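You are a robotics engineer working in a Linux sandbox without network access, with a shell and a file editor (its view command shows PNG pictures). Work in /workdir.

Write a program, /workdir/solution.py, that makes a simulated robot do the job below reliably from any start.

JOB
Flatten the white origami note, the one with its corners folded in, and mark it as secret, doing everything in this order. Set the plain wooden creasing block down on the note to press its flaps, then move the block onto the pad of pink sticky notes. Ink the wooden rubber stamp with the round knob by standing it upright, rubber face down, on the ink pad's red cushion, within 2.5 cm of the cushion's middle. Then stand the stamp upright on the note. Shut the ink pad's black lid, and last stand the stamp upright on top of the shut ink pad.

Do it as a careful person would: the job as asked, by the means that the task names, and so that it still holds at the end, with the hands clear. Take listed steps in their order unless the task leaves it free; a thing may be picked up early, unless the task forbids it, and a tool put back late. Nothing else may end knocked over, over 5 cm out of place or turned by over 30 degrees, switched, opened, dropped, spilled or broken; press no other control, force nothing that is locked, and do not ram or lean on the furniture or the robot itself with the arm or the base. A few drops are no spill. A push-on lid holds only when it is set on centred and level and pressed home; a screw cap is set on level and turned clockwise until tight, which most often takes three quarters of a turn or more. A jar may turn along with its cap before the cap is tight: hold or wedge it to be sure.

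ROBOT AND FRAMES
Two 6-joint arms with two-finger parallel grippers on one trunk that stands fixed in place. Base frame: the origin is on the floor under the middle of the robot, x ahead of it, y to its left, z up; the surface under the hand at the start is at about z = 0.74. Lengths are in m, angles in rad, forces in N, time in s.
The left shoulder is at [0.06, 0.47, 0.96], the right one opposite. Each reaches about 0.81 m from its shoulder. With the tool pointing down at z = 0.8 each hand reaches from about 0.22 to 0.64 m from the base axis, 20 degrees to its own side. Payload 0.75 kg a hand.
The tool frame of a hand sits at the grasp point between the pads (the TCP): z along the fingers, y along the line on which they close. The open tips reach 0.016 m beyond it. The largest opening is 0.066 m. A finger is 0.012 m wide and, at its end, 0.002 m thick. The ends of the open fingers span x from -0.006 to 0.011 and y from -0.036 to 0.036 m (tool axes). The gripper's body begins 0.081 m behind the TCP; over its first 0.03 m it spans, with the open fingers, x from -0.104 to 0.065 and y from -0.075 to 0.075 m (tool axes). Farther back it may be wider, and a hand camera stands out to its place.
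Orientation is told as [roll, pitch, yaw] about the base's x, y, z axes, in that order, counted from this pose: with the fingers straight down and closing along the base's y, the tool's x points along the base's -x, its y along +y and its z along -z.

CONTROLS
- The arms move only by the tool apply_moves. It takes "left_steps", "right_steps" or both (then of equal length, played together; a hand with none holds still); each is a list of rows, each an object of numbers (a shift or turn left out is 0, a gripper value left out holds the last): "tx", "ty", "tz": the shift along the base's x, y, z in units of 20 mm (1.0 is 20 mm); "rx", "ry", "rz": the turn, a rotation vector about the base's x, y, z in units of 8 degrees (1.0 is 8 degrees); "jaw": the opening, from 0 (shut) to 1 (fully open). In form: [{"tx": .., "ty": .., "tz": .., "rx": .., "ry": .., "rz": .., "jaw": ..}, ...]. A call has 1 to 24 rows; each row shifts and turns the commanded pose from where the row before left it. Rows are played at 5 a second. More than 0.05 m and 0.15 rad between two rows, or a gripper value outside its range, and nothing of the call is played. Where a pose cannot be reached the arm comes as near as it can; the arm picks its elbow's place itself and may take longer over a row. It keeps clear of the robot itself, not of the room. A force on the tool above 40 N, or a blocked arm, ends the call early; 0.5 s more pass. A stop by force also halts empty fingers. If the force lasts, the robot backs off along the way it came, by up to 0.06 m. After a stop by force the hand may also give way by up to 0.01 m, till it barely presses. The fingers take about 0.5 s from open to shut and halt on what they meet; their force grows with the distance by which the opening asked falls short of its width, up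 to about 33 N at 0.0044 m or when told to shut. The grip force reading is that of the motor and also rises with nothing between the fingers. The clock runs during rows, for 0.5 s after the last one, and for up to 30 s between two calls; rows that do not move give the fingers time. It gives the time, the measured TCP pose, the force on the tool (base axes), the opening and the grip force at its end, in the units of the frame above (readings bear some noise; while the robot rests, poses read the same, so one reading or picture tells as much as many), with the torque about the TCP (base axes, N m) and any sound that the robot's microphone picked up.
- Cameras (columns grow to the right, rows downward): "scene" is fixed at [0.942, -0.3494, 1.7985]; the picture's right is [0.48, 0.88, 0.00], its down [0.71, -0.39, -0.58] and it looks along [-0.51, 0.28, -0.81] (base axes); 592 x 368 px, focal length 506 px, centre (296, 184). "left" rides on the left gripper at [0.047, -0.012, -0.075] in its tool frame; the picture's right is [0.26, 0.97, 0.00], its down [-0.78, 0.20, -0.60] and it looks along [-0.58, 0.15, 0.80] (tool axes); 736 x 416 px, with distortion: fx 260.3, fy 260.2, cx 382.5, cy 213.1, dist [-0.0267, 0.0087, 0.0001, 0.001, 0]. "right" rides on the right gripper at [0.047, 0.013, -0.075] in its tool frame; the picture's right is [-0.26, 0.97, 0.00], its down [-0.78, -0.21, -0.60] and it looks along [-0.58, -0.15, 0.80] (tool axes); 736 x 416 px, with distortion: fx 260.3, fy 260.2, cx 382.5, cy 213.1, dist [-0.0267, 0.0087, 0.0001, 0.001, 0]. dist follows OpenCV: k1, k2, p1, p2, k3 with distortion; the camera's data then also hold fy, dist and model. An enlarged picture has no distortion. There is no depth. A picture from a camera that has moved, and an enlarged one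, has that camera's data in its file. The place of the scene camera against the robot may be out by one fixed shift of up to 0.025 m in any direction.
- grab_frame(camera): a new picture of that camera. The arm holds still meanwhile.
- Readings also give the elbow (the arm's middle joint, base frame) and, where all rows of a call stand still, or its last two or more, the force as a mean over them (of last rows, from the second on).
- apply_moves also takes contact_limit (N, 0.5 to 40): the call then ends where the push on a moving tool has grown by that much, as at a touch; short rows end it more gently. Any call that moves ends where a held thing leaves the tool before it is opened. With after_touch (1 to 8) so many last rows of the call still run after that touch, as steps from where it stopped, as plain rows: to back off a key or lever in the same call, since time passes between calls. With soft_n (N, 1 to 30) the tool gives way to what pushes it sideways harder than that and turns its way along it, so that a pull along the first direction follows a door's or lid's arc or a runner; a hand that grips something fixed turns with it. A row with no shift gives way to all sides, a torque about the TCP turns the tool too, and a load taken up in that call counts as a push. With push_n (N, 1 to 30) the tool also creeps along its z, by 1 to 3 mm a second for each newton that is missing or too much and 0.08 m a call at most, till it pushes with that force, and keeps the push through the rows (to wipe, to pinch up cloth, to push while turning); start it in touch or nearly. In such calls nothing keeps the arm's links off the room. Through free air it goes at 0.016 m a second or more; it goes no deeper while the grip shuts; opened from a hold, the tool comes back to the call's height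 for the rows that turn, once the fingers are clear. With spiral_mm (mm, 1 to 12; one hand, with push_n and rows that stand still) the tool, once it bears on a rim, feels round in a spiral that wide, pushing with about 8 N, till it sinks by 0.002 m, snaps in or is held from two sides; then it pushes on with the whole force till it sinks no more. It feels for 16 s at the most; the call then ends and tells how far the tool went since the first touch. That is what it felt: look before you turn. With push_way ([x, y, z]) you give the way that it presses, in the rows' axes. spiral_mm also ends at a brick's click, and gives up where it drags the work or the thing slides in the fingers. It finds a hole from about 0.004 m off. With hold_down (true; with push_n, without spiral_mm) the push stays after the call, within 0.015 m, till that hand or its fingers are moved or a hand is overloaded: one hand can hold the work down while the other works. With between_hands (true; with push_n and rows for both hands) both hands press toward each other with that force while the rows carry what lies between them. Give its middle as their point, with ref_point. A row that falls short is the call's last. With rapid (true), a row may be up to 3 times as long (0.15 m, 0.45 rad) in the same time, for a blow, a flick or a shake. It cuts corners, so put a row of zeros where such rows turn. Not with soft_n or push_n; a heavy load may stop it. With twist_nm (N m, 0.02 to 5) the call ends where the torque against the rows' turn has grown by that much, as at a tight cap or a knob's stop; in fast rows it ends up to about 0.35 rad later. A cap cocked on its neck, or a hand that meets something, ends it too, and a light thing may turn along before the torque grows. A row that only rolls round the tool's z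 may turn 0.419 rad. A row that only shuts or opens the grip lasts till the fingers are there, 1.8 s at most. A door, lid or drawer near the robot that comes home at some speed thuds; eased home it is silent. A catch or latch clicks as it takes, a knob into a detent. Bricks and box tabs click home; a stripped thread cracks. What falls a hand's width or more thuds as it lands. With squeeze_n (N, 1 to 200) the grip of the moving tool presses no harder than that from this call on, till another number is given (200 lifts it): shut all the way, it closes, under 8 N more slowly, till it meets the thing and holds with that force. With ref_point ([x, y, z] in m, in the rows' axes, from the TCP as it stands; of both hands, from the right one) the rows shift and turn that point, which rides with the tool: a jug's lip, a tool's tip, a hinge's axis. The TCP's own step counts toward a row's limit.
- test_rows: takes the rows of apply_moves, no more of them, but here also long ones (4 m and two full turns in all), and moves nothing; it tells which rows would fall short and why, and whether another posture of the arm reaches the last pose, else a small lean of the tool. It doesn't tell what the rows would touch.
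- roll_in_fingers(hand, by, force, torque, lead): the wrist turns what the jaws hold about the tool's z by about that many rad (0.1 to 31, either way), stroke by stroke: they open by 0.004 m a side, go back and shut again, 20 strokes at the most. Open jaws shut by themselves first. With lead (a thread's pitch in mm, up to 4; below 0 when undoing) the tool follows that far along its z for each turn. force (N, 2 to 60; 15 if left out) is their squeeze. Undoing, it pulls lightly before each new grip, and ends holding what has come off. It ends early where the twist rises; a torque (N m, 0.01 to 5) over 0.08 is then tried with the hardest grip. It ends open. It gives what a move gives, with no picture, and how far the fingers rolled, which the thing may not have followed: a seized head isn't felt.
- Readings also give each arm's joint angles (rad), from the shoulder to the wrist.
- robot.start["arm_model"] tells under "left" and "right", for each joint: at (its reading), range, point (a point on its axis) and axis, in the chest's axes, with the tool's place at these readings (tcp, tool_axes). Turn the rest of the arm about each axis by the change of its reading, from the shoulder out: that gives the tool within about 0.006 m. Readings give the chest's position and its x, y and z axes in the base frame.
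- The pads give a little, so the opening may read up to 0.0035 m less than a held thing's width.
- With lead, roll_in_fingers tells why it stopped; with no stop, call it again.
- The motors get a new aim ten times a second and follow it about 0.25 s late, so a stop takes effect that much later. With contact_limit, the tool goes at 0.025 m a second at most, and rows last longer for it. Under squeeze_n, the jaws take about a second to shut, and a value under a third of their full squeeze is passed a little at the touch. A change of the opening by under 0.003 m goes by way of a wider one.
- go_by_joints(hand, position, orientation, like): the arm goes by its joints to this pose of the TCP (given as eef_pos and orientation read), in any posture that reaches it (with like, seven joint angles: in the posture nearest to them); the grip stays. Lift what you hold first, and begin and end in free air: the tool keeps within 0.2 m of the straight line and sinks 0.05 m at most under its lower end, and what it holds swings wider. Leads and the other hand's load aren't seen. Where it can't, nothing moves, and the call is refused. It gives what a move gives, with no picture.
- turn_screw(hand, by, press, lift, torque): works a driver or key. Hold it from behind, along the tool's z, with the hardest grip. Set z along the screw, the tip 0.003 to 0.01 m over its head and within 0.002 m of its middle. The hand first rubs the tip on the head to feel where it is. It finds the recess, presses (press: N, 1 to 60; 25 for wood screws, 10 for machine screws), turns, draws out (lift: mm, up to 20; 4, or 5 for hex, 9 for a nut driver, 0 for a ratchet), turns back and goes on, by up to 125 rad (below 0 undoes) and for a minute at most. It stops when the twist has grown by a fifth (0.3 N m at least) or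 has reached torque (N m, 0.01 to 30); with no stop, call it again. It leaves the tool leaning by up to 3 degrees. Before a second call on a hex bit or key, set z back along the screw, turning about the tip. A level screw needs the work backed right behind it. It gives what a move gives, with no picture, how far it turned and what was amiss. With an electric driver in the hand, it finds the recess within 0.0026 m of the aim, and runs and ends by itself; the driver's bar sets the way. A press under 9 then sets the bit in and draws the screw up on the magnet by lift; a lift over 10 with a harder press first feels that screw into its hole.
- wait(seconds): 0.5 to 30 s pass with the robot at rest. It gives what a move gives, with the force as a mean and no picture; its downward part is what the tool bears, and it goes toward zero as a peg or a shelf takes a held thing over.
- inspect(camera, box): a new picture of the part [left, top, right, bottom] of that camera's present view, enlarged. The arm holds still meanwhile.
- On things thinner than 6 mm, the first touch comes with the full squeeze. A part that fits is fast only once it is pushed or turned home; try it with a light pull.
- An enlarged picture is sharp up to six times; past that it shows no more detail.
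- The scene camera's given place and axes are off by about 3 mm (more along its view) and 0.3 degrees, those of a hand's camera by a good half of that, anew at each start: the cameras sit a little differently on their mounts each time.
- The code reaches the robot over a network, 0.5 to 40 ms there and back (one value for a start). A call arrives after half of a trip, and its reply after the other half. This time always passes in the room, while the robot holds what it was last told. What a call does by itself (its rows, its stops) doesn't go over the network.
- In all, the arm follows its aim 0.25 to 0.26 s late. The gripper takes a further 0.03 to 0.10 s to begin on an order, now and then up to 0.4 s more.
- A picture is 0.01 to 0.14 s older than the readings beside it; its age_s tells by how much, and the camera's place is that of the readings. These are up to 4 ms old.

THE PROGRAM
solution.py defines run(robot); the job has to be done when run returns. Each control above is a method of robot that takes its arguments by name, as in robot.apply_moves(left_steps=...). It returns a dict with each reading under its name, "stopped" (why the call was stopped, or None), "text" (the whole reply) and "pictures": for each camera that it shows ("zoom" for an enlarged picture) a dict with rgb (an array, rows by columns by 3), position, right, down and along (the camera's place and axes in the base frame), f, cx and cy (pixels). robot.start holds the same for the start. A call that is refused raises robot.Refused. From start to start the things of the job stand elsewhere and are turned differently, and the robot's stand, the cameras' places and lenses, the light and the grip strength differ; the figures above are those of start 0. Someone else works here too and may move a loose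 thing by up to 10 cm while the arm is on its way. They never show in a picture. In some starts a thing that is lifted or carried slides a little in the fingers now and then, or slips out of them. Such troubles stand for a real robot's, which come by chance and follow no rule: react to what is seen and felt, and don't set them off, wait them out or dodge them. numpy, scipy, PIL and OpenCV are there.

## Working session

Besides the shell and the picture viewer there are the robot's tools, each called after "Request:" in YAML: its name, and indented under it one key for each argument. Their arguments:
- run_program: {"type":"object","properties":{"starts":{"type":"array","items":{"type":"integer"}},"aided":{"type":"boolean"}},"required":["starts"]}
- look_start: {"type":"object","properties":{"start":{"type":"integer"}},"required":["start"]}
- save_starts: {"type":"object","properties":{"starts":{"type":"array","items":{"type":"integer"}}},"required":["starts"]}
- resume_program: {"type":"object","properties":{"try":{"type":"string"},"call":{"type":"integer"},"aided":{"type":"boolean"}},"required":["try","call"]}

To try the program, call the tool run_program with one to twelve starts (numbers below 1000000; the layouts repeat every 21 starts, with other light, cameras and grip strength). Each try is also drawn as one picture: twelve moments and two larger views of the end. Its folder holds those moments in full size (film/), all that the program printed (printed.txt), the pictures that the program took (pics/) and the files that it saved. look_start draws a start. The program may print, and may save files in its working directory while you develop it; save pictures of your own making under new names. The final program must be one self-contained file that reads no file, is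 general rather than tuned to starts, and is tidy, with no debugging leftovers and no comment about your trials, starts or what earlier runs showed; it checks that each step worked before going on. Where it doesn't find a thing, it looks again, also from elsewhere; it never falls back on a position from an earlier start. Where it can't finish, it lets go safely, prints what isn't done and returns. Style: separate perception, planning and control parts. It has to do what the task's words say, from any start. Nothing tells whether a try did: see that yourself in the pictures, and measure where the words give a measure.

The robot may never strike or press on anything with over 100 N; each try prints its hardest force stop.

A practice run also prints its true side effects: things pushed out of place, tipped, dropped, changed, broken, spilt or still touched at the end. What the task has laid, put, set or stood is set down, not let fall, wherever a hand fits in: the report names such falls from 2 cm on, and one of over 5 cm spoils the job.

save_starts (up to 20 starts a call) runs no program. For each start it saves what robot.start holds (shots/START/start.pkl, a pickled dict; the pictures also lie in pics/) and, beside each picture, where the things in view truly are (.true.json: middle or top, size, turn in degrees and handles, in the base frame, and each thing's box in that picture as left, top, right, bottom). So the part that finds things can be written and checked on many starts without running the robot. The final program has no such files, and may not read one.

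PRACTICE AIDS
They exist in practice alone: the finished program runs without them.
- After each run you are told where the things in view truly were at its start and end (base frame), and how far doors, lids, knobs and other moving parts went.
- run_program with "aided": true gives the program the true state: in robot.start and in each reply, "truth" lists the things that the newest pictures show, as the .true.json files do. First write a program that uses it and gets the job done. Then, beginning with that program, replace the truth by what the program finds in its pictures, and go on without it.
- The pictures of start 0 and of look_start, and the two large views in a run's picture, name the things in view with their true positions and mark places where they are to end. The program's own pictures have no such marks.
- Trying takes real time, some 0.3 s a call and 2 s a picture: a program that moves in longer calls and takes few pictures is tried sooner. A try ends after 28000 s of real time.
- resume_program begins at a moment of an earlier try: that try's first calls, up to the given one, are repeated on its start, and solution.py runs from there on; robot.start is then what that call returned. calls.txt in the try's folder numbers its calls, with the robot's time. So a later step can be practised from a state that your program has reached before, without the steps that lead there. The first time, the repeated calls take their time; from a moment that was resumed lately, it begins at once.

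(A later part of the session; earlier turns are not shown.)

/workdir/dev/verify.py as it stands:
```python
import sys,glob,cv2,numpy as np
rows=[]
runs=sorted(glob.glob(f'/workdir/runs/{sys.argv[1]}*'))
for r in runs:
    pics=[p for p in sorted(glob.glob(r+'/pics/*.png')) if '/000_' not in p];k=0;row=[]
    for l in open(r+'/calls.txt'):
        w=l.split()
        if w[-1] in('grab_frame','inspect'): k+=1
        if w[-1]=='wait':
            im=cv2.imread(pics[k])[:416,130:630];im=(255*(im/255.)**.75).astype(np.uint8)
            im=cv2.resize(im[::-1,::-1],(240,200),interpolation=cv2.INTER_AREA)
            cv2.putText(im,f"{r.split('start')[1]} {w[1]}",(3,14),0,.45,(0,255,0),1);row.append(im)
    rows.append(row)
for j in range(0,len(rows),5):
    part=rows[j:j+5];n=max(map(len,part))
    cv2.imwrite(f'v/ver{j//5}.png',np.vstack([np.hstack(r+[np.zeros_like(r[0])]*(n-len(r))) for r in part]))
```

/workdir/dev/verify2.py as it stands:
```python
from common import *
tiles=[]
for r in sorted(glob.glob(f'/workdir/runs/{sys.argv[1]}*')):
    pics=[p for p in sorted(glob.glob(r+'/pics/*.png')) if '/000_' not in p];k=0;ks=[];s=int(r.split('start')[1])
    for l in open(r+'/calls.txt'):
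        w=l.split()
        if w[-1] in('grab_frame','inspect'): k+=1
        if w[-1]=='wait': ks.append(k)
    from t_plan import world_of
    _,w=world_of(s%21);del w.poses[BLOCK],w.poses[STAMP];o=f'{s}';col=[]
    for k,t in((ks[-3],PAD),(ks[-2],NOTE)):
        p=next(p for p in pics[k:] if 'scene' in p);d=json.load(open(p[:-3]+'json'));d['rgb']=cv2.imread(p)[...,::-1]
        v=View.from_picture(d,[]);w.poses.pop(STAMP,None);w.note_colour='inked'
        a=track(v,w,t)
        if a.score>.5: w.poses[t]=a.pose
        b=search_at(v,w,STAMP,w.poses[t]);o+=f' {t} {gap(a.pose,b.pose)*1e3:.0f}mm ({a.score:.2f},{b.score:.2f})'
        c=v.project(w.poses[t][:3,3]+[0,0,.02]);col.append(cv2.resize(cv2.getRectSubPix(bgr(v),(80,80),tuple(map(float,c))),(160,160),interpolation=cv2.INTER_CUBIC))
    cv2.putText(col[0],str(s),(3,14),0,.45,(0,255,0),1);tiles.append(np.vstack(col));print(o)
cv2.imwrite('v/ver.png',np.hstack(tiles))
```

View /workdir/dev/v/m1.png

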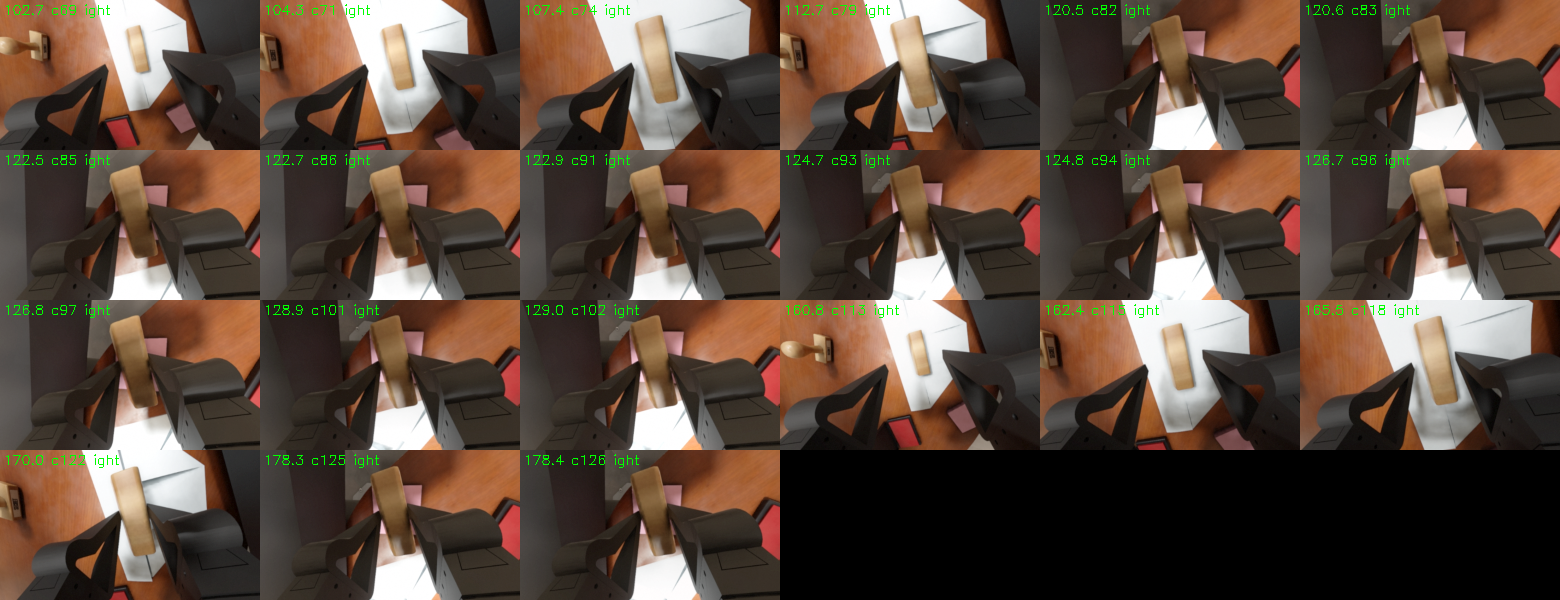

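Request:
run_program:
  starts: [157,158,159,160,161,162,163,164,165,166,167]

```text
start 157: the program ran to its end; ended at 300 s after 273 calls; force stops 0; side effects: none; picture: runs/056_start157/film.png
truly, at the start (base frame, m): creasing block middle [0.371, -0.31, 0.752], turned 120.0 degrees; folded note middle [0.248, -0.135, 0.744], its own corners [[0.261, -0.103, 0.761], [0.244, -0.169, 0.76], [0.221, -0.272, 0.752], [0.291, -0.002, 0.751]], 58% lying open; sticky notes middle [0.381, 0.08, 0.745], turned 55.0 degrees; rubber stamp middle [0.537, -0.18, 0.777], turned -135.0 degrees; ink pad middle [0.492, -0.051, 0.746], turned -7.0 degrees; ink pad lid middle [0.499, -0.001, 0.784], turned to 100.1 degrees (shut 0.0, open 178.0); pencil middle [0.331, -0.417, 0.827], turned -134.0 degrees; colored pencil middle [0.325, -0.423, 0.826], turned -135.0 degrees; colored pencil middle [0.32, -0.428, 0.827], turned -136.0 degrees; pencil pot middle [0.312, -0.41, 0.788], turned -135.0 degrees; tape roll middle [0.261, -0.487, 0.783], turned -65.0 degrees; tape dispenser middle [0.262, -0.49, 0.768], turned -65.0 degrees; pen cap middle [0.215, -0.486, 0.745], turned 157.0 degrees; crayon case lid middle [0.834, -0.268, 0.781], turned to -0.0 degrees (shut 0.0, open 115.0); crayon case middle [0.833, -0.268, 0.758], turned -135.0 degrees; black pen middle [0.192, -0.54, 0.745], turned 157.0 degrees
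truly, at the end (base frame, m): creasing block middle [0.382, 0.08, 0.762], turned -154.0 degrees; folded note middle [0.265, -0.136, 0.743], its own corners [[0.281, -0.105, 0.761], [0.258, -0.169, 0.76], [0.227, -0.27, 0.751], [0.32, -0.007, 0.751]], 58% lying open; sticky notes middle [0.381, 0.08, 0.745], turned 55.0 degrees; rubber stamp middle [0.494, -0.05, 0.794], turned -6.0 degrees; ink pad middle [0.496, -0.051, 0.746], turned -7.0 degrees; ink pad lid middle [0.496, -0.051, 0.755], turned to -0.0 degrees (shut 0.0, open 178.0); pencil middle [0.331, -0.417, 0.827], turned -134.0 degrees; colored pencil middle [0.32, -0.428, 0.827], turned -136.0 degrees; colored pencil middle [0.325, -0.423, 0.826], turned -135.0 degrees; pencil pot middle [0.312, -0.41, 0.788], turned -135.0 degrees; tape spool middle [0.263, -0.491, 0.784], turned -65.0 degrees; tape roll middle [0.261, -0.487, 0.783], turned -65.0 degrees; eraser middle [0.283, -0.443, 0.749], turned -79.0 degrees; tape dispenser middle [0.262, -0.49, 0.768], turned -65.0 degrees; pen cap middle [0.215, -0.486, 0.745], turned 157.0 degrees; black pen middle [0.192, -0.54, 0.745], turned 157.0 degrees
truly, parts that move: ink pad lid turns from 0 (shut) to 178 (open) degrees: 100.1 at the start, -0 to 100.3 on the way, -0 at the end; crayon case lid turns from 0 (shut) to 115 (open) degrees: -0 at the start, -0 to -0 on the way, -0 at the end; hole punch lever turns from 0 (shut) to 27 (open) degrees: -0 at the start, -0 to -0 on the way, -0 at the end
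Trying again, as the lid is still open.
Trying again, as the lid is still open.

start 158: the program ran to its end; ended at 330 s after 276 calls; force stops 0; side effects: none; picture: runs/056_start158/film.png
truly, at the start (base frame, m): creasing block middle [0.342, -0.338, 0.752], turned -61.0 degrees; folded note middle [0.248, -0.135, 0.744], its own corners [[0.261, -0.103, 0.761], [0.244, -0.169, 0.76], [0.221, -0.272, 0.752], [0.291, -0.002, 0.751]], 58% lying open; sticky notes middle [0.31, 0.154, 0.745], turned -66.0 degrees; rubber stamp middle [0.549, -0.24, 0.777], turned -135.0 degrees; ink pad middle [0.499, 0.047, 0.746], turned 164.0 degrees; ink pad lid middle [0.485, -0.001, 0.784], turned to 100.1 degrees (shut 0.0, open 178.0); pencil middle [0.331, -0.417, 0.827], turned -134.0 degrees; colored pencil middle [0.326, -0.422, 0.826], turned -135.0 degrees; colored pencil middle [0.32, -0.428, 0.827], turned -136.0 degrees; pencil pot middle [0.313, -0.409, 0.788], turned -135.0 degrees; tape roll middle [0.261, -0.487, 0.783], turned -65.0 degrees; tape dispenser middle [0.262, -0.49, 0.768], turned -65.0 degrees; black pen middle [0.192, -0.54, 0.745], turned 157.0 degrees; crayon case lid middle [0.834, -0.268, 0.781], turned to -0.0 degrees (shut 0.0, open 115.0); letter sheet middle [0.597, 0.286, 0.74], its own corners [[0.566, 0.46, 0.74], [0.421, 0.3, 0.74], [0.629, 0.113, 0.74], [0.773, 0.273, 0.74]], 100% lying open
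truly, at the end (base frame, m): creasing block middle [0.311, 0.155, 0.762], turned -109.0 degrees; folded note middle [0.252, -0.133, 0.744], its own corners [[0.265, -0.101, 0.761], [0.248, -0.168, 0.76], [0.225, -0.271, 0.751], [0.296, 0.0, 0.751]], 58% lying open; sticky notes middle [0.31, 0.154, 0.745], turned -66.0 degrees; rubber stamp middle [0.508, 0.041, 0.794], turned -1.0 degrees; ink pad middle [0.509, 0.045, 0.746], turned 163.0 degrees; ink pad lid middle [0.509, 0.046, 0.755], turned to -0.0 degrees (shut 0.0, open 178.0); pencil middle [0.331, -0.417, 0.827], turned -134.0 degrees; colored pencil middle [0.32, -0.428, 0.827], turned -136.0 degrees; colored pencil middle [0.326, -0.422, 0.826], turned -135.0 degrees; pencil pot middle [0.313, -0.409, 0.788], turned -135.0 degrees; tape spool middle [0.263, -0.491, 0.784], turned -65.0 degrees; tape roll middle [0.261, -0.487, 0.783], turned -65.0 degrees; eraser middle [0.283, -0.443, 0.749], turned -79.0 degrees; tape dispenser middle [0.262, -0.49, 0.768], turned -65.0 degrees; black pen middle [0.192, -0.54, 0.745], turned 157.0 degrees; used-up tape core middle [0.202, -0.654, 0.749], turned -135.0 degrees
truly, parts that move: ink pad lid turns from 0 (shut) to 178 (open) degrees: 100.1 at the start, -0 to 100.2 on the way, -0 at the end; crayon case lid turns from 0 (shut) to 115 (open) degrees: -0 at the start, -0 to -0 on the way, -0 at the end; hole punch lever turns from 0 (shut) to 27 (open) degrees: -0 at the start, -0 to -0 on the way, -0 at the end; embosser lever turns from 0 (shut) to 18 (open) degrees: -0 at the start, -0 to -0 on the way, -0 at the end
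Trying again, as the creasing block has moved.

start 159: the program ran to its end; ended at 286 s after 227 calls; force stops 0; side effects: none; picture: runs/056_start159/film.png
truly, at the start (base frame, m): creasing block middle [0.419, -0.304, 0.752], turned -172.0 degrees; folded note middle [0.283, -0.17, 0.744], its own corners [[0.296, -0.138, 0.761], [0.279, -0.205, 0.76], [0.257, -0.308, 0.752], [0.327, -0.037, 0.751]], 58% lying open; sticky notes middle [0.45, 0.124, 0.745], turned -89.0 degrees; rubber stamp middle [0.506, -0.262, 0.777], turned -135.0 degrees; ink pad middle [0.499, -0.009, 0.746], turned 21.0 degrees; ink pad lid middle [0.48, 0.037, 0.784], turned to 100.1 degrees (shut 0.0, open 178.0); pencil middle [0.366, -0.452, 0.827], turned -134.0 degrees; colored pencil middle [0.361, -0.458, 0.826], turned -135.0 degrees; colored pencil middle [0.355, -0.464, 0.827], turned -136.0 degrees; pencil pot middle [0.348, -0.445, 0.788], turned -135.0 degrees; eraser middle [0.319, -0.478, 0.749], turned -79.0 degrees; tape spool middle [0.298, -0.526, 0.784], turned -65.0 degrees; tape roll middle [0.296, -0.522, 0.783], turned -65.0 degrees; tape dispenser middle [0.297, -0.525, 0.768], turned -65.0 degrees; letter sheet middle [0.633, 0.251, 0.74], its own corners [[0.601, 0.425, 0.74], [0.457, 0.264, 0.74], [0.664, 0.077, 0.74], [0.809, 0.238, 0.74]], 100% lying open; pen cap middle [0.251, -0.521, 0.745], turned 157.0 degrees
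truly, at the end (base frame, m): creasing block middle [0.451, 0.124, 0.762], turned -104.0 degrees; folded note middle [0.286, -0.169, 0.743], its own corners [[0.299, -0.137, 0.761], [0.282, -0.203, 0.76], [0.259, -0.306, 0.751], [0.33, -0.036, 0.75]], 58% lying open; sticky notes middle [0.45, 0.124, 0.745], turned -89.0 degrees; rubber stamp middle [0.494, -0.013, 0.794], turned 35.0 degrees; ink pad middle [0.498, -0.011, 0.746], turned 21.0 degrees; ink pad lid middle [0.498, -0.011, 0.755], turned to -0.0 degrees (shut 0.0, open 178.0); colored pencil middle [0.355, -0.464, 0.827], turned -136.0 degrees; colored pencil middle [0.361, -0.458, 0.826], turned -135.0 degrees; pencil middle [0.366, -0.452, 0.827], turned -134.0 degrees; tape spool middle [0.298, -0.526, 0.784], turned -65.0 degrees; tape roll middle [0.296, -0.522, 0.783], turned -65.0 degrees; tape dispenser middle [0.297, -0.525, 0.768], turned -65.0 degrees; pencil pot middle [0.348, -0.445, 0.788], turned -135.0 degrees; eraser middle [0.319, -0.478, 0.749], turned -79.0 degrees; pen cap middle [0.251, -0.521, 0.745], turned 157.0 degrees; black pen middle [0.228, -0.575, 0.745], turned 157.0 degrees
truly, parts that move: ink pad lid turns from 0 (shut) to 178 (open) degrees: 100.1 at the start, -0 to 100.2 on the way, -0 at the end; crayon case lid turns from 0 (shut) to 115 (open) degrees: -0 at the start, -0 to -0 on the way, -0 at the end; hole punch lever turns from 0 (shut) to 27 (open) degrees: -0 at the start, -0 to -0 on the way, -0 at the end

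start 160: the program ran to its end; ended at 262 s after 226 calls; force stops 0; side effects: none; picture: runs/056_start160/film.png
truly, at the start (base frame, m): creasing block middle [0.423, -0.361, 0.752], turned -112.0 degrees; folded note middle [0.248, -0.135, 0.744], its own corners [[0.261, -0.103, 0.761], [0.244, -0.169, 0.76], [0.221, -0.272, 0.752], [0.291, -0.002, 0.751]], 58% lying open; sticky notes middle [0.266, 0.136, 0.745], turned 31.0 degrees; rubber stamp middle [0.484, -0.224, 0.777], turned -135.0 degrees; ink pad middle [0.515, 0.011, 0.746], turned -46.0 degrees; ink pad lid middle [0.551, 0.046, 0.784], turned to 100.1 degrees (shut 0.0, open 178.0); pencil middle [0.331, -0.417, 0.827], turned -134.0 degrees; colored pencil middle [0.326, -0.422, 0.826], turned -135.0 degrees; colored pencil middle [0.32, -0.428, 0.827], turned -136.0 degrees; pencil pot middle [0.313, -0.409, 0.788], turned -135.0 degrees; tape dispenser middle [0.262, -0.49, 0.768], turned -65.0 degrees; letter sheet middle [0.597, 0.286, 0.74], its own corners [[0.566, 0.46, 0.74], [0.421, 0.3, 0.74], [0.629, 0.113, 0.74], [0.773, 0.273, 0.74]], 100% lying open
truly, at the end (base frame, m): creasing block middle [0.27, 0.13, 0.762], turned -105.0 degrees; folded note middle [0.257, -0.141, 0.743], its own corners [[0.268, -0.108, 0.761], [0.255, -0.175, 0.76], [0.24, -0.28, 0.751], [0.291, -0.005, 0.751]], 59% lying open; sticky notes middle [0.266, 0.135, 0.745], turned 31.0 degrees; rubber stamp middle [0.521, 0.006, 0.794], turned -167.0 degrees; ink pad middle [0.517, 0.009, 0.746], turned -46.0 degrees; ink pad lid middle [0.517, 0.008, 0.755], turned to -0.0 degrees (shut 0.0, open 178.0); pencil middle [0.331, -0.417, 0.827], turned -134.0 degrees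; colored pencil middle [0.32, -0.428, 0.827], turned -136.0 degrees; colored pencil middle [0.326, -0.422, 0.826], turned -135.0 degrees; pencil pot middle [0.313, -0.409, 0.788], turned -135.0 degrees; tape spool middle [0.263, -0.491, 0.784], turned -65.0 degrees; tape roll middle [0.261, -0.487, 0.783], turned -65.0 degrees; eraser middle [0.283, -0.443, 0.749], turned -79.0 degrees; tape dispenser middle [0.262, -0.49, 0.768], turned -65.0 degrees; black pen middle [0.192, -0.54, 0.745], turned 157.0 degrees; used-up tape core middle [0.202, -0.654, 0.749], turned -135.0 degrees
truly, parts that move: ink pad lid turns from 0 (shut) to 178 (open) degrees: 100.1 at the start, -0 to 100.2 on the way, -0 at the end; crayon case lid turns from 0 (shut) to 115 (open) degrees: -0 at the start, -0 to -0 on the way, -0 at the end; hole punch lever turns from 0 (shut) to 27 (open) degrees: -0 at the start, -0 to -0 on the way, -0 at the end; embosser lever turns from 0 (shut) to 18 (open) degrees: -0 at the start, -0 to -0 on the way, -0 at the end

start 161: the program ran to its end; ended at 310 s after 268 calls; force stops 0; side effects: none; picture: runs/056_start161/film.png
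truly, at the start (base frame, m): creasing block middle [0.468, -0.313, 0.752], turned -140.0 degrees; folded note middle [0.283, -0.1, 0.744], its own corners [[0.296, -0.068, 0.761], [0.279, -0.134, 0.76], [0.257, -0.237, 0.752], [0.327, 0.033, 0.751]], 58% lying open; sticky notes middle [0.355, 0.147, 0.745], turned -11.0 degrees; rubber stamp middle [0.506, -0.108, 0.777], turned -135.0 degrees; ink pad middle [0.5, 0.104, 0.746], turned -93.0 degrees; ink pad lid middle [0.55, 0.101, 0.784], turned to 100.1 degrees (shut 0.0, open 178.0); pencil middle [0.366, -0.381, 0.827], turned -134.0 degrees; colored pencil middle [0.361, -0.387, 0.826], turned -135.0 degrees; colored pencil middle [0.355, -0.393, 0.827], turned -136.0 degrees; pencil pot middle [0.348, -0.374, 0.788], turned -135.0 degrees; eraser middle [0.319, -0.407, 0.749], turned -79.0 degrees; tape spool middle [0.298, -0.455, 0.784], turned -65.0 degrees; tape roll middle [0.296, -0.451, 0.783], turned -65.0 degrees; tape dispenser middle [0.297, -0.455, 0.768], turned -65.0 degrees; pen cap middle [0.251, -0.45, 0.745], turned 157.0 degrees
truly, at the end (base frame, m): creasing block middle [0.358, 0.146, 0.762], turned -99.0 degrees; folded note middle [0.263, -0.092, 0.744], its own corners [[0.273, -0.059, 0.761], [0.261, -0.126, 0.76], [0.245, -0.231, 0.751], [0.298, 0.044, 0.751]], 58% lying open; sticky notes middle [0.355, 0.147, 0.745], turned -11.0 degrees; rubber stamp middle [0.499, 0.102, 0.794], turned 178.0 degrees; ink pad middle [0.502, 0.101, 0.746], turned -92.0 degrees; ink pad lid middle [0.501, 0.101, 0.755], turned to -0.0 degrees (shut 0.0, open 178.0); colored pencil middle [0.355, -0.393, 0.827], turned -136.0 degrees; colored pencil middle [0.361, -0.387, 0.826], turned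 -135.0 degrees; pencil middle [0.366, -0.381, 0.827], turned -134.0 degrees; pencil pot middle [0.348, -0.374, 0.788], turned -135.0 degrees; tape spool middle [0.298, -0.455, 0.784], turned -65.0 degrees; tape roll middle [0.296, -0.451, 0.783], turned -65.0 degrees; tape dispenser middle [0.297, -0.455, 0.768], turned -65.0 degrees; eraser middle [0.319, -0.407, 0.749], turned -79.0 degrees; black pen middle [0.228, -0.505, 0.745], turned 157.0 degrees; used-up tape core middle [0.237, -0.619, 0.749], turned -135.0 degrees
truly, parts that move: ink pad lid turns from 0 (shut) to 178 (open) degrees: 100.1 at the start, -0 to 100.4 on the way, -0 at the end; crayon case lid turns from 0 (shut) to 115 (open) degrees: -0 at the start, -0 to -0 on the way, -0 at the end; hole punch lever turns from 0 (shut) to 27 (open) degrees: -0 at the start, -0 to -0 on the way, -0 at the end

start 162: the program ran to its end; ended at 257 s after 239 calls; force stops 0; side effects: none; picture: runs/056_start162/film.png
truly, at the start (base frame, m): creasing block middle [0.409, -0.209, 0.752], turned 17.0 degrees; folded note middle [0.319, -0.064, 0.744], its own corners [[0.331, -0.032, 0.761], [0.314, -0.098, 0.76], [0.292, -0.202, 0.752], [0.362, 0.069, 0.751]], 58% lying open; sticky notes middle [0.332, 0.202, 0.745], turned -141.0 degrees; rubber stamp middle [0.511, -0.184, 0.777], turned -135.0 degrees; ink pad middle [0.54, 0.067, 0.746], turned 27.0 degrees; ink pad lid middle [0.517, 0.111, 0.784], turned to 100.1 degrees (shut 0.0, open 178.0); pencil middle [0.402, -0.346, 0.827], turned -134.0 degrees; colored pencil middle [0.396, -0.352, 0.826], turned -135.0 degrees; colored pencil middle [0.39, -0.357, 0.827], turned -136.0 degrees; pencil pot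 middle [0.383, -0.339, 0.788], turned -135.0 degrees; eraser middle [0.354, -0.372, 0.749], turned -79.0 degrees; tape spool middle [0.333, -0.42, 0.784], turned -65.0 degrees; tape roll middle [0.332, -0.416, 0.783], turned -65.0 degrees; tape dispenser middle [0.333, -0.419, 0.768], turned -65.0 degrees; pen cap middle [0.286, -0.415, 0.745], turned 157.0 degrees; black pen middle [0.263, -0.469, 0.745], turned 157.0 degrees
truly, at the end (base frame, m): creasing block middle [0.333, 0.201, 0.762], turned 69.0 degrees; folded note middle [0.321, -0.067, 0.743], its own corners [[0.332, -0.034, 0.761], [0.319, -0.102, 0.76], [0.303, -0.206, 0.751], [0.356, 0.068, 0.751]], 59% lying open; sticky notes middle [0.333, 0.202, 0.745], turned -141.0 degrees; rubber stamp middle [0.543, 0.068, 0.794], turned 177.0 degrees; ink pad middle [0.543, 0.065, 0.746], turned 27.0 degrees; ink pad lid middle [0.543, 0.064, 0.755], turned to -0.0 degrees (shut 0.0, open 178.0); colored pencil middle [0.39, -0.357, 0.827], turned -136.0 degrees; colored pencil middle [0.396, -0.352, 0.826], turned -135.0 degrees; pencil middle [0.402, -0.346, 0.827], turned -134.0 degrees; tape spool middle [0.333, -0.42, 0.784], turned -65.0 degrees; tape roll middle [0.332, -0.416, 0.783], turned -65.0 degrees; pencil pot middle [0.383, -0.339, 0.788], turned -135.0 degrees; tape dispenser middle [0.333, -0.419, 0.768], turned -65.0 degrees; eraser middle [0.354, -0.372, 0.749], turned -79.0 degrees; pen cap middle [0.286, -0.415, 0.745], turned 157.0 degrees; black pen middle [0.263, -0.469, 0.745], turned 157.0 degrees
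truly, parts that move: ink pad lid turns from 0 (shut) to 178 (open) degrees: 100.1 at the start, -0 to 100.1 on the way, -0 at the end; crayon case lid turns from 0 (shut) to 115 (open) degrees: -0 at the start, -0 to -0 on the way, -0 at the end; hole punch lever turns from 0 (shut) to 27 (open) degrees: -0 at the start, -0 to -0 on the way, -0 at the end

start 163: the program ran to its end; ended at 268 s after 253 calls; force stops 0; side effects: none; picture: runs/056_start163/film.png
truly, at the start (base frame, m): creasing block middle [0.484, -0.252, 0.752], turned 49.0 degrees; folded note middle [0.283, -0.17, 0.744], its own corners [[0.296, -0.138, 0.761], [0.279, -0.204, 0.76], [0.257, -0.308, 0.752], [0.327, -0.037, 0.751]], 58% lying open; sticky notes middle [0.474, 0.062, 0.745], turned -112.0 degrees; rubber stamp middle [0.547, -0.142, 0.777], turned -135.0 degrees; ink pad middle [0.576, -0.002, 0.746], turned -155.0 degrees; ink pad lid middle [0.598, -0.047, 0.784], turned to 100.1 degrees (shut 0.0, open 178.0); pencil middle [0.367, -0.452, 0.827], turned -134.0 degrees; colored pencil middle [0.361, -0.458, 0.826], turned -135.0 degrees; colored pencil middle [0.355, -0.463, 0.827], turned -136.0 degrees; pencil pot middle [0.348, -0.445, 0.788], turned -135.0 degrees; eraser middle [0.319, -0.478, 0.749], turned -79.0 degrees; tape spool middle [0.298, -0.526, 0.784], turned -65.0 degrees; tape roll middle [0.296, -0.522, 0.783], turned -65.0 degrees; tape dispenser middle [0.297, -0.525, 0.768], turned -65.0 degrees; pen cap middle [0.251, -0.521, 0.745], turned 157.0 degrees; letter sheet middle [0.633, 0.251, 0.74], its own corners [[0.601, 0.425, 0.74], [0.457, 0.264, 0.74], [0.664, 0.077, 0.74], [0.809, 0.238, 0.74]], 100% lying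 open
truly, at the end (base frame, m): creasing block middle [0.475, 0.063, 0.762], turned -157.0 degrees; folded note middle [0.27, -0.162, 0.744], its own corners [[0.279, -0.129, 0.761], [0.271, -0.197, 0.76], [0.262, -0.302, 0.751], [0.296, -0.025, 0.751]], 58% lying open; sticky notes middle [0.475, 0.062, 0.745], turned -112.0 degrees; rubber stamp middle [0.582, -0.006, 0.794], turned -155.0 degrees; ink pad middle [0.578, -0.001, 0.746], turned -155.0 degrees; ink pad lid middle [0.578, 0.0, 0.755], turned to -0.0 degrees (shut 0.0, open 178.0); pencil middle [0.367, -0.452, 0.827], turned -134.0 degrees; colored pencil middle [0.355, -0.463, 0.827], turned -136.0 degrees; colored pencil middle [0.361, -0.458, 0.826], turned -135.0 degrees; pencil pot middle [0.348, -0.445, 0.788], turned -135.0 degrees; tape spool middle [0.298, -0.526, 0.784], turned -65.0 degrees; tape roll middle [0.296, -0.522, 0.783], turned -65.0 degrees; eraser middle [0.319, -0.478, 0.749], turned -79.0 degrees; tape dispenser middle [0.297, -0.525, 0.768], turned -65.0 degrees; pen cap middle [0.251, -0.521, 0.745], turned 157.0 degrees; black pen middle [0.228, -0.575, 0.745], turned 157.0 degrees
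truly, parts that move: ink pad lid turns from 0 (shut) to 178 (open) degrees: 100.1 at the start, -0 to 100.1 on the way, -0 at the end; crayon case lid turns from 0 (shut) to 115 (open) degrees: -0 at the start, -0 to -0 on the way, -0 at the end; hole punch lever turns from 0 (shut) to 27 (open) degrees: -0 at the start, -0 to -0 on the way, -0 at the end; embosser lever turns from 0 (shut) to 18 (open) degrees: -0 at the start, -0 to -0 on the way, -0 at the end

start 164: the program ran to its end; ended at 269 s after 225 calls; force stops 0; side effects: none; picture: runs/056_start164/film.png
truly, at the start (base frame, m): creasing block middle [0.464, -0.287, 0.752], turned 177.0 degrees; folded note middle [0.319, -0.064, 0.744], its own corners [[0.331, -0.032, 0.761], [0.314, -0.098, 0.76], [0.292, -0.202, 0.752], [0.362, 0.069, 0.751]], 58% lying open; sticky notes middle [0.349, 0.19, 0.745], turned 89.0 degrees; rubber stamp middle [0.584, -0.163, 0.777], turned -135.0 degrees; ink pad middle [0.559, 0.046, 0.746], turned -30.0 degrees; ink pad lid middle [0.584, 0.09, 0.784], turned to 100.1 degrees (shut 0.0, open 178.0); pencil middle [0.402, -0.346, 0.827], turned -134.0 degrees; colored pencil middle [0.396, -0.352, 0.826], turned -135.0 degrees; colored pencil middle [0.39, -0.357, 0.827], turned -136.0 degrees; pencil pot middle [0.383, -0.339, 0.788], turned -135.0 degrees; eraser middle [0.354, -0.372, 0.749], turned -79.0 degrees; tape spool middle [0.333, -0.42, 0.784], turned -65.0 degrees; tape roll middle [0.332, -0.416, 0.783], turned -65.0 degrees; tape dispenser middle [0.333, -0.419, 0.768], turned -65.0 degrees; pen cap middle [0.286, -0.415, 0.745], turned 157.0 degrees; letter sheet middle [0.668, 0.357, 0.74], its own corners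 [[0.637, 0.531, 0.74], [0.492, 0.37, 0.74], [0.7, 0.184, 0.74], [0.844, 0.344, 0.74]], 100% lying open
truly, at the end (base frame, m): creasing block middle [0.349, 0.19, 0.762], turned 89.0 degrees; folded note middle [0.311, -0.064, 0.744], its own corners [[0.322, -0.031, 0.761], [0.31, -0.098, 0.76], [0.295, -0.203, 0.752], [0.344, 0.072, 0.751]], 58% lying open; sticky notes middle [0.35, 0.189, 0.745], turned 89.0 degrees; rubber stamp middle [0.557, 0.046, 0.794], turned -15.0 degrees; ink pad middle [0.56, 0.047, 0.746], turned -30.0 degrees; ink pad lid middle [0.56, 0.046, 0.755], turned to -0.0 degrees (shut 0.0, open 178.0); colored pencil middle [0.39, -0.357, 0.827], turned -136.0 degrees; colored pencil middle [0.396, -0.352, 0.826], turned -135.0 degrees; pencil middle [0.402, -0.346, 0.827], turned -134.0 degrees; tape spool middle [0.333, -0.42, 0.784], turned -65.0 degrees; tape roll middle [0.332, -0.416, 0.783], turned -65.0 degrees; pencil pot middle [0.383, -0.339, 0.788], turned -135.0 degrees; tape dispenser middle [0.333, -0.419, 0.768], turned -65.0 degrees; eraser middle [0.354, -0.372, 0.749], turned -79.0 degrees; pen cap middle [0.286, -0.415, 0.745], turned 157.0 degrees; black pen middle [0.263, -0.469, 0.745], turned 157.0 degrees
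truly, parts that move: ink pad lid turns from 0 (shut) to 178 (open) degrees: 100.1 at the start, -0 to 100.3 on the way, -0 at the end; crayon case lid turns from 0 (shut) to 115 (open) degrees: -0 at the start, -0 to -0 on the way, -0 at the end; hole punch lever turns from 0 (shut) to 27 (open) degrees: -0 at the start, -0 to -0 on the way, -0 at the end

start 165: the program ran to its end; ended at 253 s after 224 calls; force stops 0; side effects: none; picture: runs/056_start165/film.png
truly, at the start (base frame, m): creasing block middle [0.419, -0.272, 0.752], turned -2.0 degrees; folded note middle [0.319, -0.135, 0.744], its own corners [[0.331, -0.103, 0.761], [0.314, -0.169, 0.76], [0.292, -0.272, 0.752], [0.362, -0.002, 0.751]], 58% lying open; sticky notes middle [0.411, 0.078, 0.745], turned -21.0 degrees; rubber stamp middle [0.538, -0.158, 0.777], turned -135.0 degrees; ink pad middle [0.584, -0.02, 0.746], turned -29.0 degrees; ink pad lid middle [0.608, 0.024, 0.784], turned to 100.1 degrees (shut 0.0, open 178.0); pencil middle [0.402, -0.417, 0.827], turned -134.0 degrees; colored pencil middle [0.396, -0.423, 0.826], turned -135.0 degrees; colored pencil middle [0.39, -0.428, 0.827], turned -136.0 degrees; pencil pot middle [0.383, -0.41, 0.788], turned -135.0 degrees; tape roll middle [0.331, -0.487, 0.783], turned -65.0 degrees; tape dispenser middle [0.332, -0.49, 0.768], turned -65.0 degrees; used-up tape core middle [0.272, -0.654, 0.749], turned -135.0 degrees
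truly, at the end (base frame, m): creasing block middle [0.414, 0.081, 0.762], turned -142.0 degrees; folded note middle [0.323, -0.138, 0.743], its own corners [[0.337, -0.106, 0.761], [0.319, -0.173, 0.76], [0.296, -0.276, 0.751], [0.368, -0.006, 0.751]], 58% lying open; sticky notes middle [0.411, 0.079, 0.745], turned -21.0 degrees; rubber stamp middle [0.579, -0.025, 0.794], turned 46.0 degrees; ink pad middle [0.586, -0.022, 0.746], turned -28.0 degrees; ink pad lid middle [0.586, -0.023, 0.755], turned to -0.0 degrees (shut 0.0, open 178.0); colored pencil middle [0.39, -0.428, 0.827], turned -136.0 degrees; colored pencil middle [0.396, -0.423, 0.826], turned -135.0 degrees; pencil middle [0.402, -0.417, 0.827], turned -134.0 degrees; pencil pot middle [0.383, -0.41, 0.788], turned -135.0 degrees; tape spool middle [0.333, -0.491, 0.784], turned -65.0 degrees; tape roll middle [0.331, -0.487, 0.783], turned -65.0 degrees; eraser middle [0.354, -0.443, 0.749], turned -79.0 degrees; tape dispenser middle [0.332, -0.49, 0.768], turned -65.0 degrees; pen cap middle [0.286, -0.486, 0.745], turned 157.0 degrees; black pen middle [0.263, -0.54, 0.745], turned 157.0 degrees
truly, parts that move: ink pad lid turns from 0 (shut) to 178 (open) degrees: 100.1 at the start, -0 to 100.2 on the way, -0 at the end; crayon case lid turns from 0 (shut) to 115 (open) degrees: -0 at the start, -0 to -0 on the way, -0 at the end; hole punch lever turns from 0 (shut) to 27 (open) degrees: -0 at the start, -0 to -0 on the way, -0 at the end; embosser lever turns from 0 (shut) to 18 (open) degrees: -0 at the start, -0 to -0 on the way, -0 at the end

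start 166: the program ran to its end; ended at 256 s after 209 calls; force stops 0; side effects: none; picture: runs/056_start166/film.png
truly, at the start (base frame, m): creasing block middle [0.416, -0.274, 0.752], turned 171.0 degrees; folded note middle [0.283, -0.1, 0.744], its own corners [[0.296, -0.067, 0.761], [0.279, -0.134, 0.76], [0.257, -0.237, 0.752], [0.327, 0.033, 0.751]], 58% lying open; sticky notes middle [0.356, 0.127, 0.745], turned 69.0 degrees; rubber stamp middle [0.494, -0.18, 0.777], turned -135.0 degrees; ink pad middle [0.485, 0.02, 0.746], turned 119.0 degrees; ink pad lid middle [0.441, -0.004, 0.784], turned to 100.1 degrees (shut 0.0, open 178.0); pencil middle [0.367, -0.381, 0.827], turned -134.0 degrees; colored pencil middle [0.361, -0.387, 0.826], turned -135.0 degrees; colored pencil middle [0.355, -0.393, 0.827], turned -136.0 degrees; pencil pot middle [0.348, -0.374, 0.788], turned -135.0 degrees; eraser middle [0.319, -0.407, 0.749], turned -79.0 degrees; tape spool middle [0.298, -0.455, 0.784], turned -65.0 degrees; tape roll middle [0.296, -0.451, 0.783], turned -65.0 degrees; tape dispenser middle [0.297, -0.455, 0.768], turned -65.0 degrees; letter sheet middle [0.633, 0.322, 0.74], its own corners [[0.601, 0.496, 0.74], [0.457, 0.335, 0.74], [0.664, 0.148, 0.74], [0.809, 0.309, 0.74]], 100% lying open; pen cap middle [0.251, -0.45, 0.745], turned 157.0 degrees
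truly, at the end (base frame, m): creasing block middle [0.356, 0.123, 0.762], turned -111.0 degrees; folded note middle [0.282, -0.101, 0.743], its own corners [[0.294, -0.069, 0.761], [0.28, -0.136, 0.76], [0.263, -0.24, 0.751], [0.319, 0.034, 0.751]], 59% lying open; sticky notes middle [0.357, 0.127, 0.745], turned 69.0 degrees; rubber stamp middle [0.486, 0.019, 0.794], turned 164.0 degrees; ink pad middle [0.489, 0.016, 0.746], turned 119.0 degrees; ink pad lid middle [0.49, 0.017, 0.755], turned to -0.0 degrees (shut 0.0, open 178.0); colored pencil middle [0.355, -0.393, 0.827], turned -136.0 degrees; colored pencil middle [0.361, -0.387, 0.826], turned -135.0 degrees; pencil middle [0.367, -0.381, 0.827], turned -134.0 degrees; pencil pot middle [0.348, -0.374, 0.788], turned -135.0 degrees; tape spool middle [0.298, -0.455, 0.784], turned -65.0 degrees; tape roll middle [0.296, -0.451, 0.783], turned -65.0 degrees; tape dispenser middle [0.297, -0.455, 0.768], turned -65.0 degrees; eraser middle [0.319, -0.407, 0.749], turned -79.0 degrees; black pen middle [0.228, -0.504, 0.745], turned 157.0 degrees; used-up tape core middle [0.237, -0.619, 0.749], turned -135.0 degrees
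truly, parts that move: ink pad lid turns from 0 (shut) to 178 (open) degrees: 100.1 at the start, -0 to 100.2 on the way, -0 at the end; crayon case lid turns from 0 (shut) to 115 (open) degrees: -0 at the start, -0 to -0 on the way, -0 at the end; hole punch lever turns from 0 (shut) to 27 (open) degrees: -0 at the start, -0 to -0 on the way, -0 at the end

start 167: the program ran to its end; ended at 415 s after 419 calls; force stops 0; side effects: none; picture: runs/056_start167/film.png
truly, at the start (base frame, m): creasing block middle [0.474, -0.289, 0.752], turned -98.0 degrees; folded note middle [0.354, -0.1, 0.744], its own corners [[0.367, -0.068, 0.761], [0.35, -0.134, 0.76], [0.327, -0.237, 0.752], [0.398, 0.033, 0.751]], 58% lying open; sticky notes middle [0.438, 0.232, 0.745], turned 158.0 degrees; rubber stamp middle [0.582, -0.111, 0.777], turned -135.0 degrees; ink pad middle [0.584, 0.013, 0.746], turned 142.0 degrees; ink pad lid middle [0.553, -0.027, 0.784], turned to 100.1 degrees (shut 0.0, open 178.0); pencil middle [0.437, -0.381, 0.827], turned -134.0 degrees; colored pencil middle [0.432, -0.387, 0.826], turned -135.0 degrees; colored pencil middle [0.426, -0.393, 0.827], turned -136.0 degrees; pencil pot middle [0.419, -0.374, 0.788], turned -135.0 degrees; eraser middle [0.389, -0.407, 0.749], turned -79.0 degrees; tape spool middle [0.369, -0.455, 0.784], turned -65.0 degrees; tape roll middle [0.367, -0.451, 0.783], turned -65.0 degrees; tape dispenser middle [0.368, -0.455, 0.768], turned -65.0 degrees; pen cap middle [0.321, -0.45, 0.745], turned 157.0 degrees; letter sheet middle [0.704, 0.322, 0.74], its own corners [[0.672, 0.495, 0.74], [0.528, 0.335, 0.74], [0.735, 0.148, 0.74], [0.88, 0.308, 0.74]], 100% lying open
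truly, at the end (base frame, m): creasing block middle [0.439, 0.231, 0.762], turned -113.0 degrees; folded note middle [0.344, -0.08, 0.744], its own corners [[0.357, -0.048, 0.761], [0.34, -0.114, 0.76], [0.317, -0.217, 0.752], [0.388, 0.053, 0.751]], 58% lying open; sticky notes middle [0.439, 0.232, 0.745], turned 158.0 degrees; rubber stamp middle [0.586, 0.011, 0.794], turned -25.0 degrees; ink pad middle [0.588, 0.011, 0.746], turned 141.0 degrees; ink pad lid middle [0.588, 0.011, 0.755], turned to -0.0 degrees (shut 0.0, open 178.0); colored pencil middle [0.426, -0.393, 0.827], turned -136.0 degrees; colored pencil middle [0.432, -0.387, 0.826], turned -135.0 degrees; pencil middle [0.437, -0.381, 0.827], turned -134.0 degrees; tape spool middle [0.369, -0.455, 0.784], turned -65.0 degrees; tape roll middle [0.367, -0.451, 0.783], turned -65.0 degrees; pencil pot middle [0.419, -0.374, 0.788], turned -135.0 degrees; tape dispenser middle [0.368, -0.455, 0.768], turned -65.0 degrees; eraser middle [0.389, -0.407, 0.749], turned -79.0 degrees; pen cap middle [0.321, -0.45, 0.745], turned 157.0 degrees; black pen middle [0.298, -0.505, 0.745], turned 157.0 degrees
truly, parts that move: ink pad lid turns from 0 (shut) to 178 (open) degrees: 100.1 at the start, -0 to 100.3 on the way, -0 at the end; crayon case lid turns from 0 (shut) to 115 (open) degrees: -0 at the start, -0 to -0 on the way, -0 at the end; hole punch lever turns from 0 (shut) to 27 (open) degrees: -0 at the start, -0 to -0 on the way, -0 at the end
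```

```bash
cd /workdir/dev; export OPENBLAS_NUM_THREADS=1; python3 verify.py 056; python3 verify2.py 056; grep . ../runs/056_*/printed.txt
```

```text
157 ink pad 5mm (0.81,0.75) folded note 13mm (0.92,0.69)
158 ink pad 3mm (0.92,1.03) folded note 9mm (1.01,0.74)
159 ink pad 4mm (0.81,0.71) folded note 10mm (0.99,0.88)
160 ink pad 6mm (0.97,0.99) folded note 15mm (0.98,0.72)
161 ink pad 7mm (0.83,0.79) folded note 8mm (0.91,0.72)
162 ink pad 6mm (0.72,0.81) folded note 13mm (0.89,0.80)
163 ink pad 5mm (0.95,1.02) folded note 17mm (0.92,0.59)
164 ink pad 5mm (0.89,0.87) folded note 8mm (1.08,0.95)
165 ink pad 5mm (0.83,0.81) folded note 13mm (0.95,0.67)
166 ink pad 1mm (0.89,1.00) folded note 9mm (0.89,0.70)
167 ink pad 2mm (0.78,0.87) folded note 13mm (0.97,0.77)
../runs/056_start157/printed.txt:Trying again, as the lid is still open.
../runs/056_start157/printed.txt:Trying again, as the lid is still open.
../runs/056_start158/printed.txt:Trying again, as the creasing block has moved.
```

View /workdir/dev/v/ver0.png

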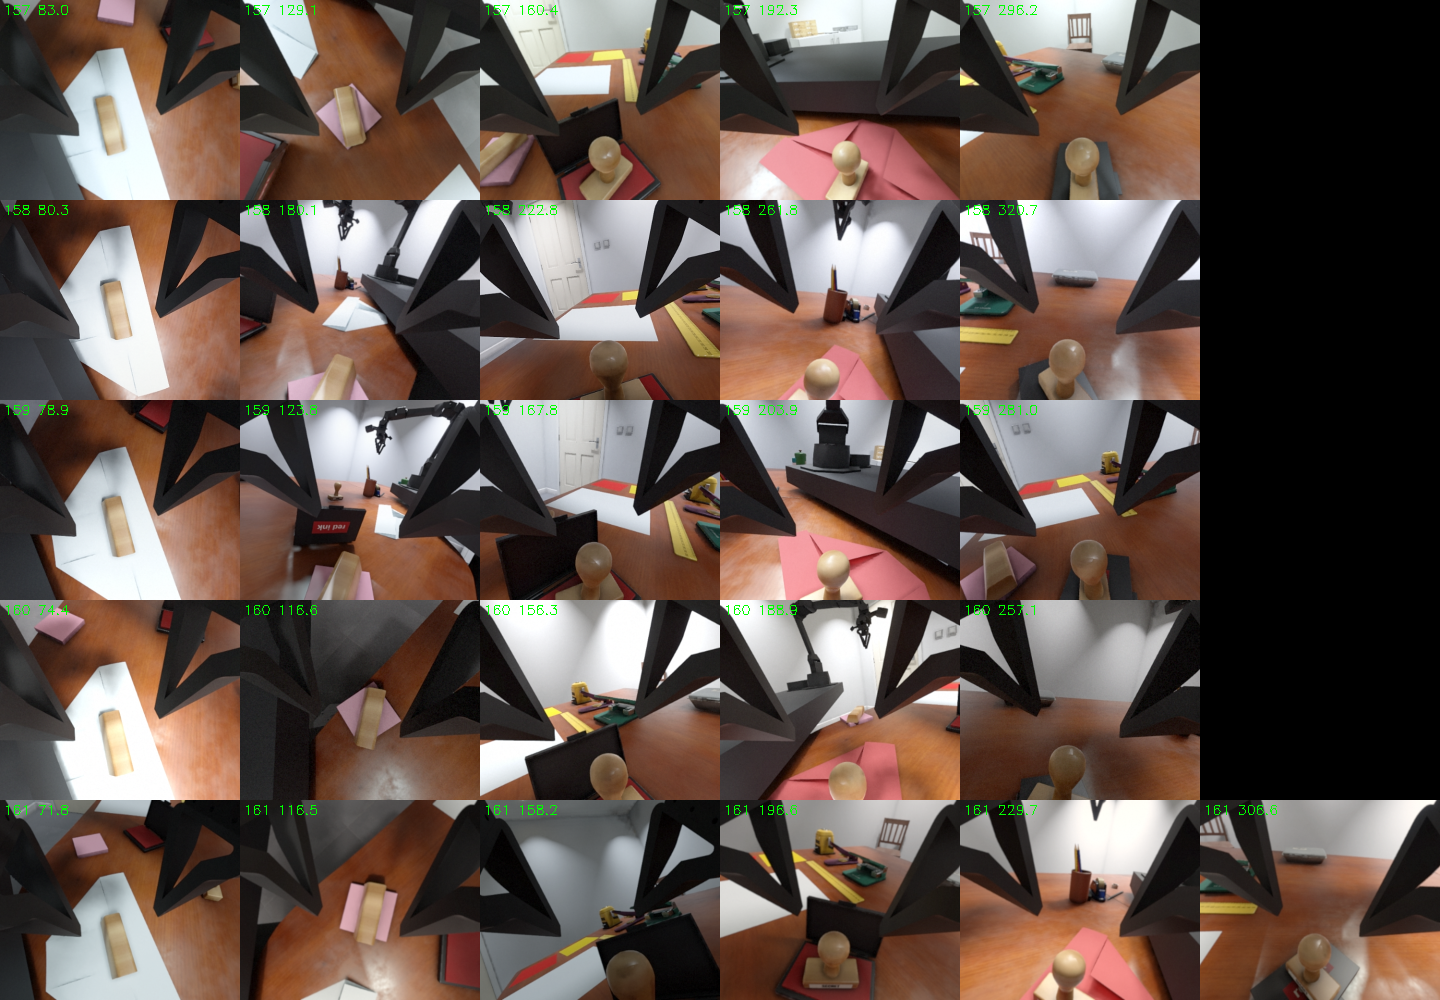

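View /workdir/dev/v/ver1.png

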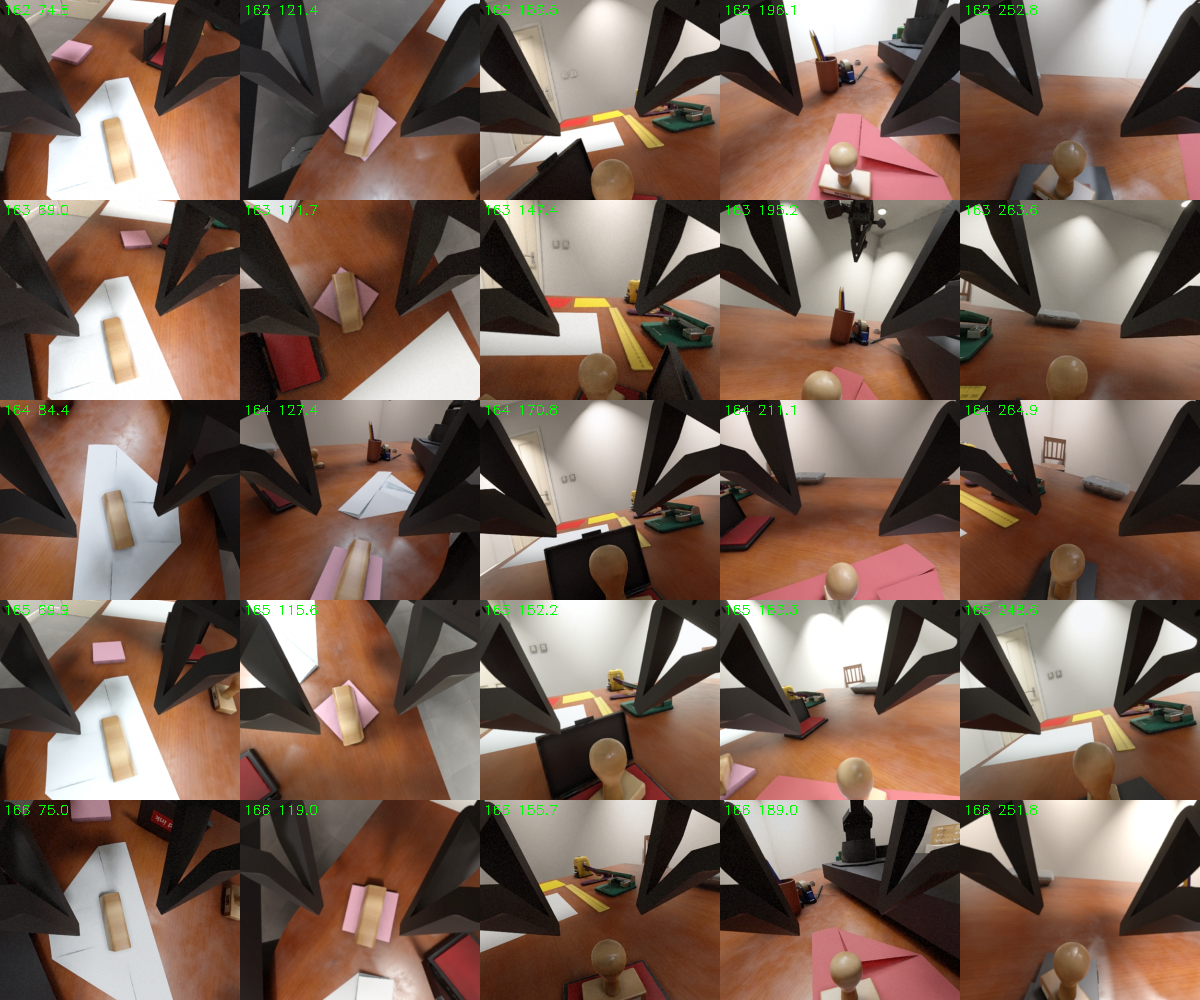

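View /workdir/dev/v/ver2.png

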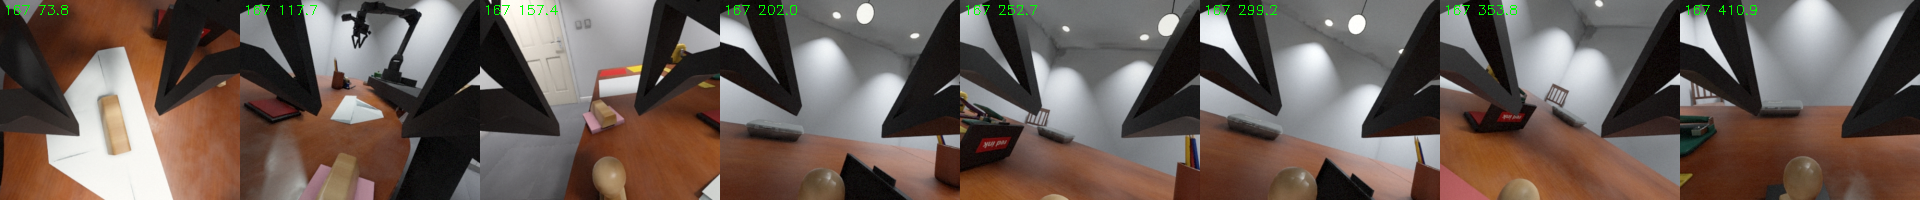

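```bash
cd /workdir/dev; export OPENBLAS_NUM_THREADS=1; cat upics.py; python3 upics.py 056_start157 192 262 'left|right|zoom' 6 260; cp v/m1.png v/m157.png; python3 upics.py 056_start161 145 200 'left|right|zoom' 6 260; cp v/m1.png v/m161.png; python3 upics.py 056_start167 200 360 'zoom' 6 260; cp v/m1.png v/m167.png
```

```text
# run t0 t1 [kinds regex] [cols] [width]: pictures of an unaided try -> v/m1.png
import glob,cv2,numpy as np,sys,re
a=sys.argv;r='/workdir/runs/'+a[1];kind=a[4] if len(a)>4 else 'left|right|zoom';n=int(a[5]) if len(a)>5 else 6;W=int(a[6]) if len(a)>6 else 260
pics=[p for p in sorted(glob.glob(r+'/pics/*.png')) if '/000_' not in p];k=0;t=[]
for l in open(r+'/calls.txt'):
    w=l.split()
    if w[-1] in('grab_frame','inspect'):
        if float(a[2])<float(w[1])<float(a[3]) and re.search(kind,pics[k].split('/')[-1]):
            im=cv2.resize(cv2.imread(pics[k]),(W,int(W*.58)),interpolation=cv2.INTER_AREA);im=(255*(im/255.)**.75).astype(np.uint8);cv2.putText(im,f'{w[1]} c{w[0]} {pics[k][-8:-4]}',(3,14),0,.45,(0,255,0),1);t.append(im)
        k+=1
t+=[t[0]*0]*(-len(t)%n)
cv2.imwrite('/workdir/dev/v/m1.png',np.vstack([np.hstack(t[i:i+n]) for i in range(0,len(t),n)]))
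```

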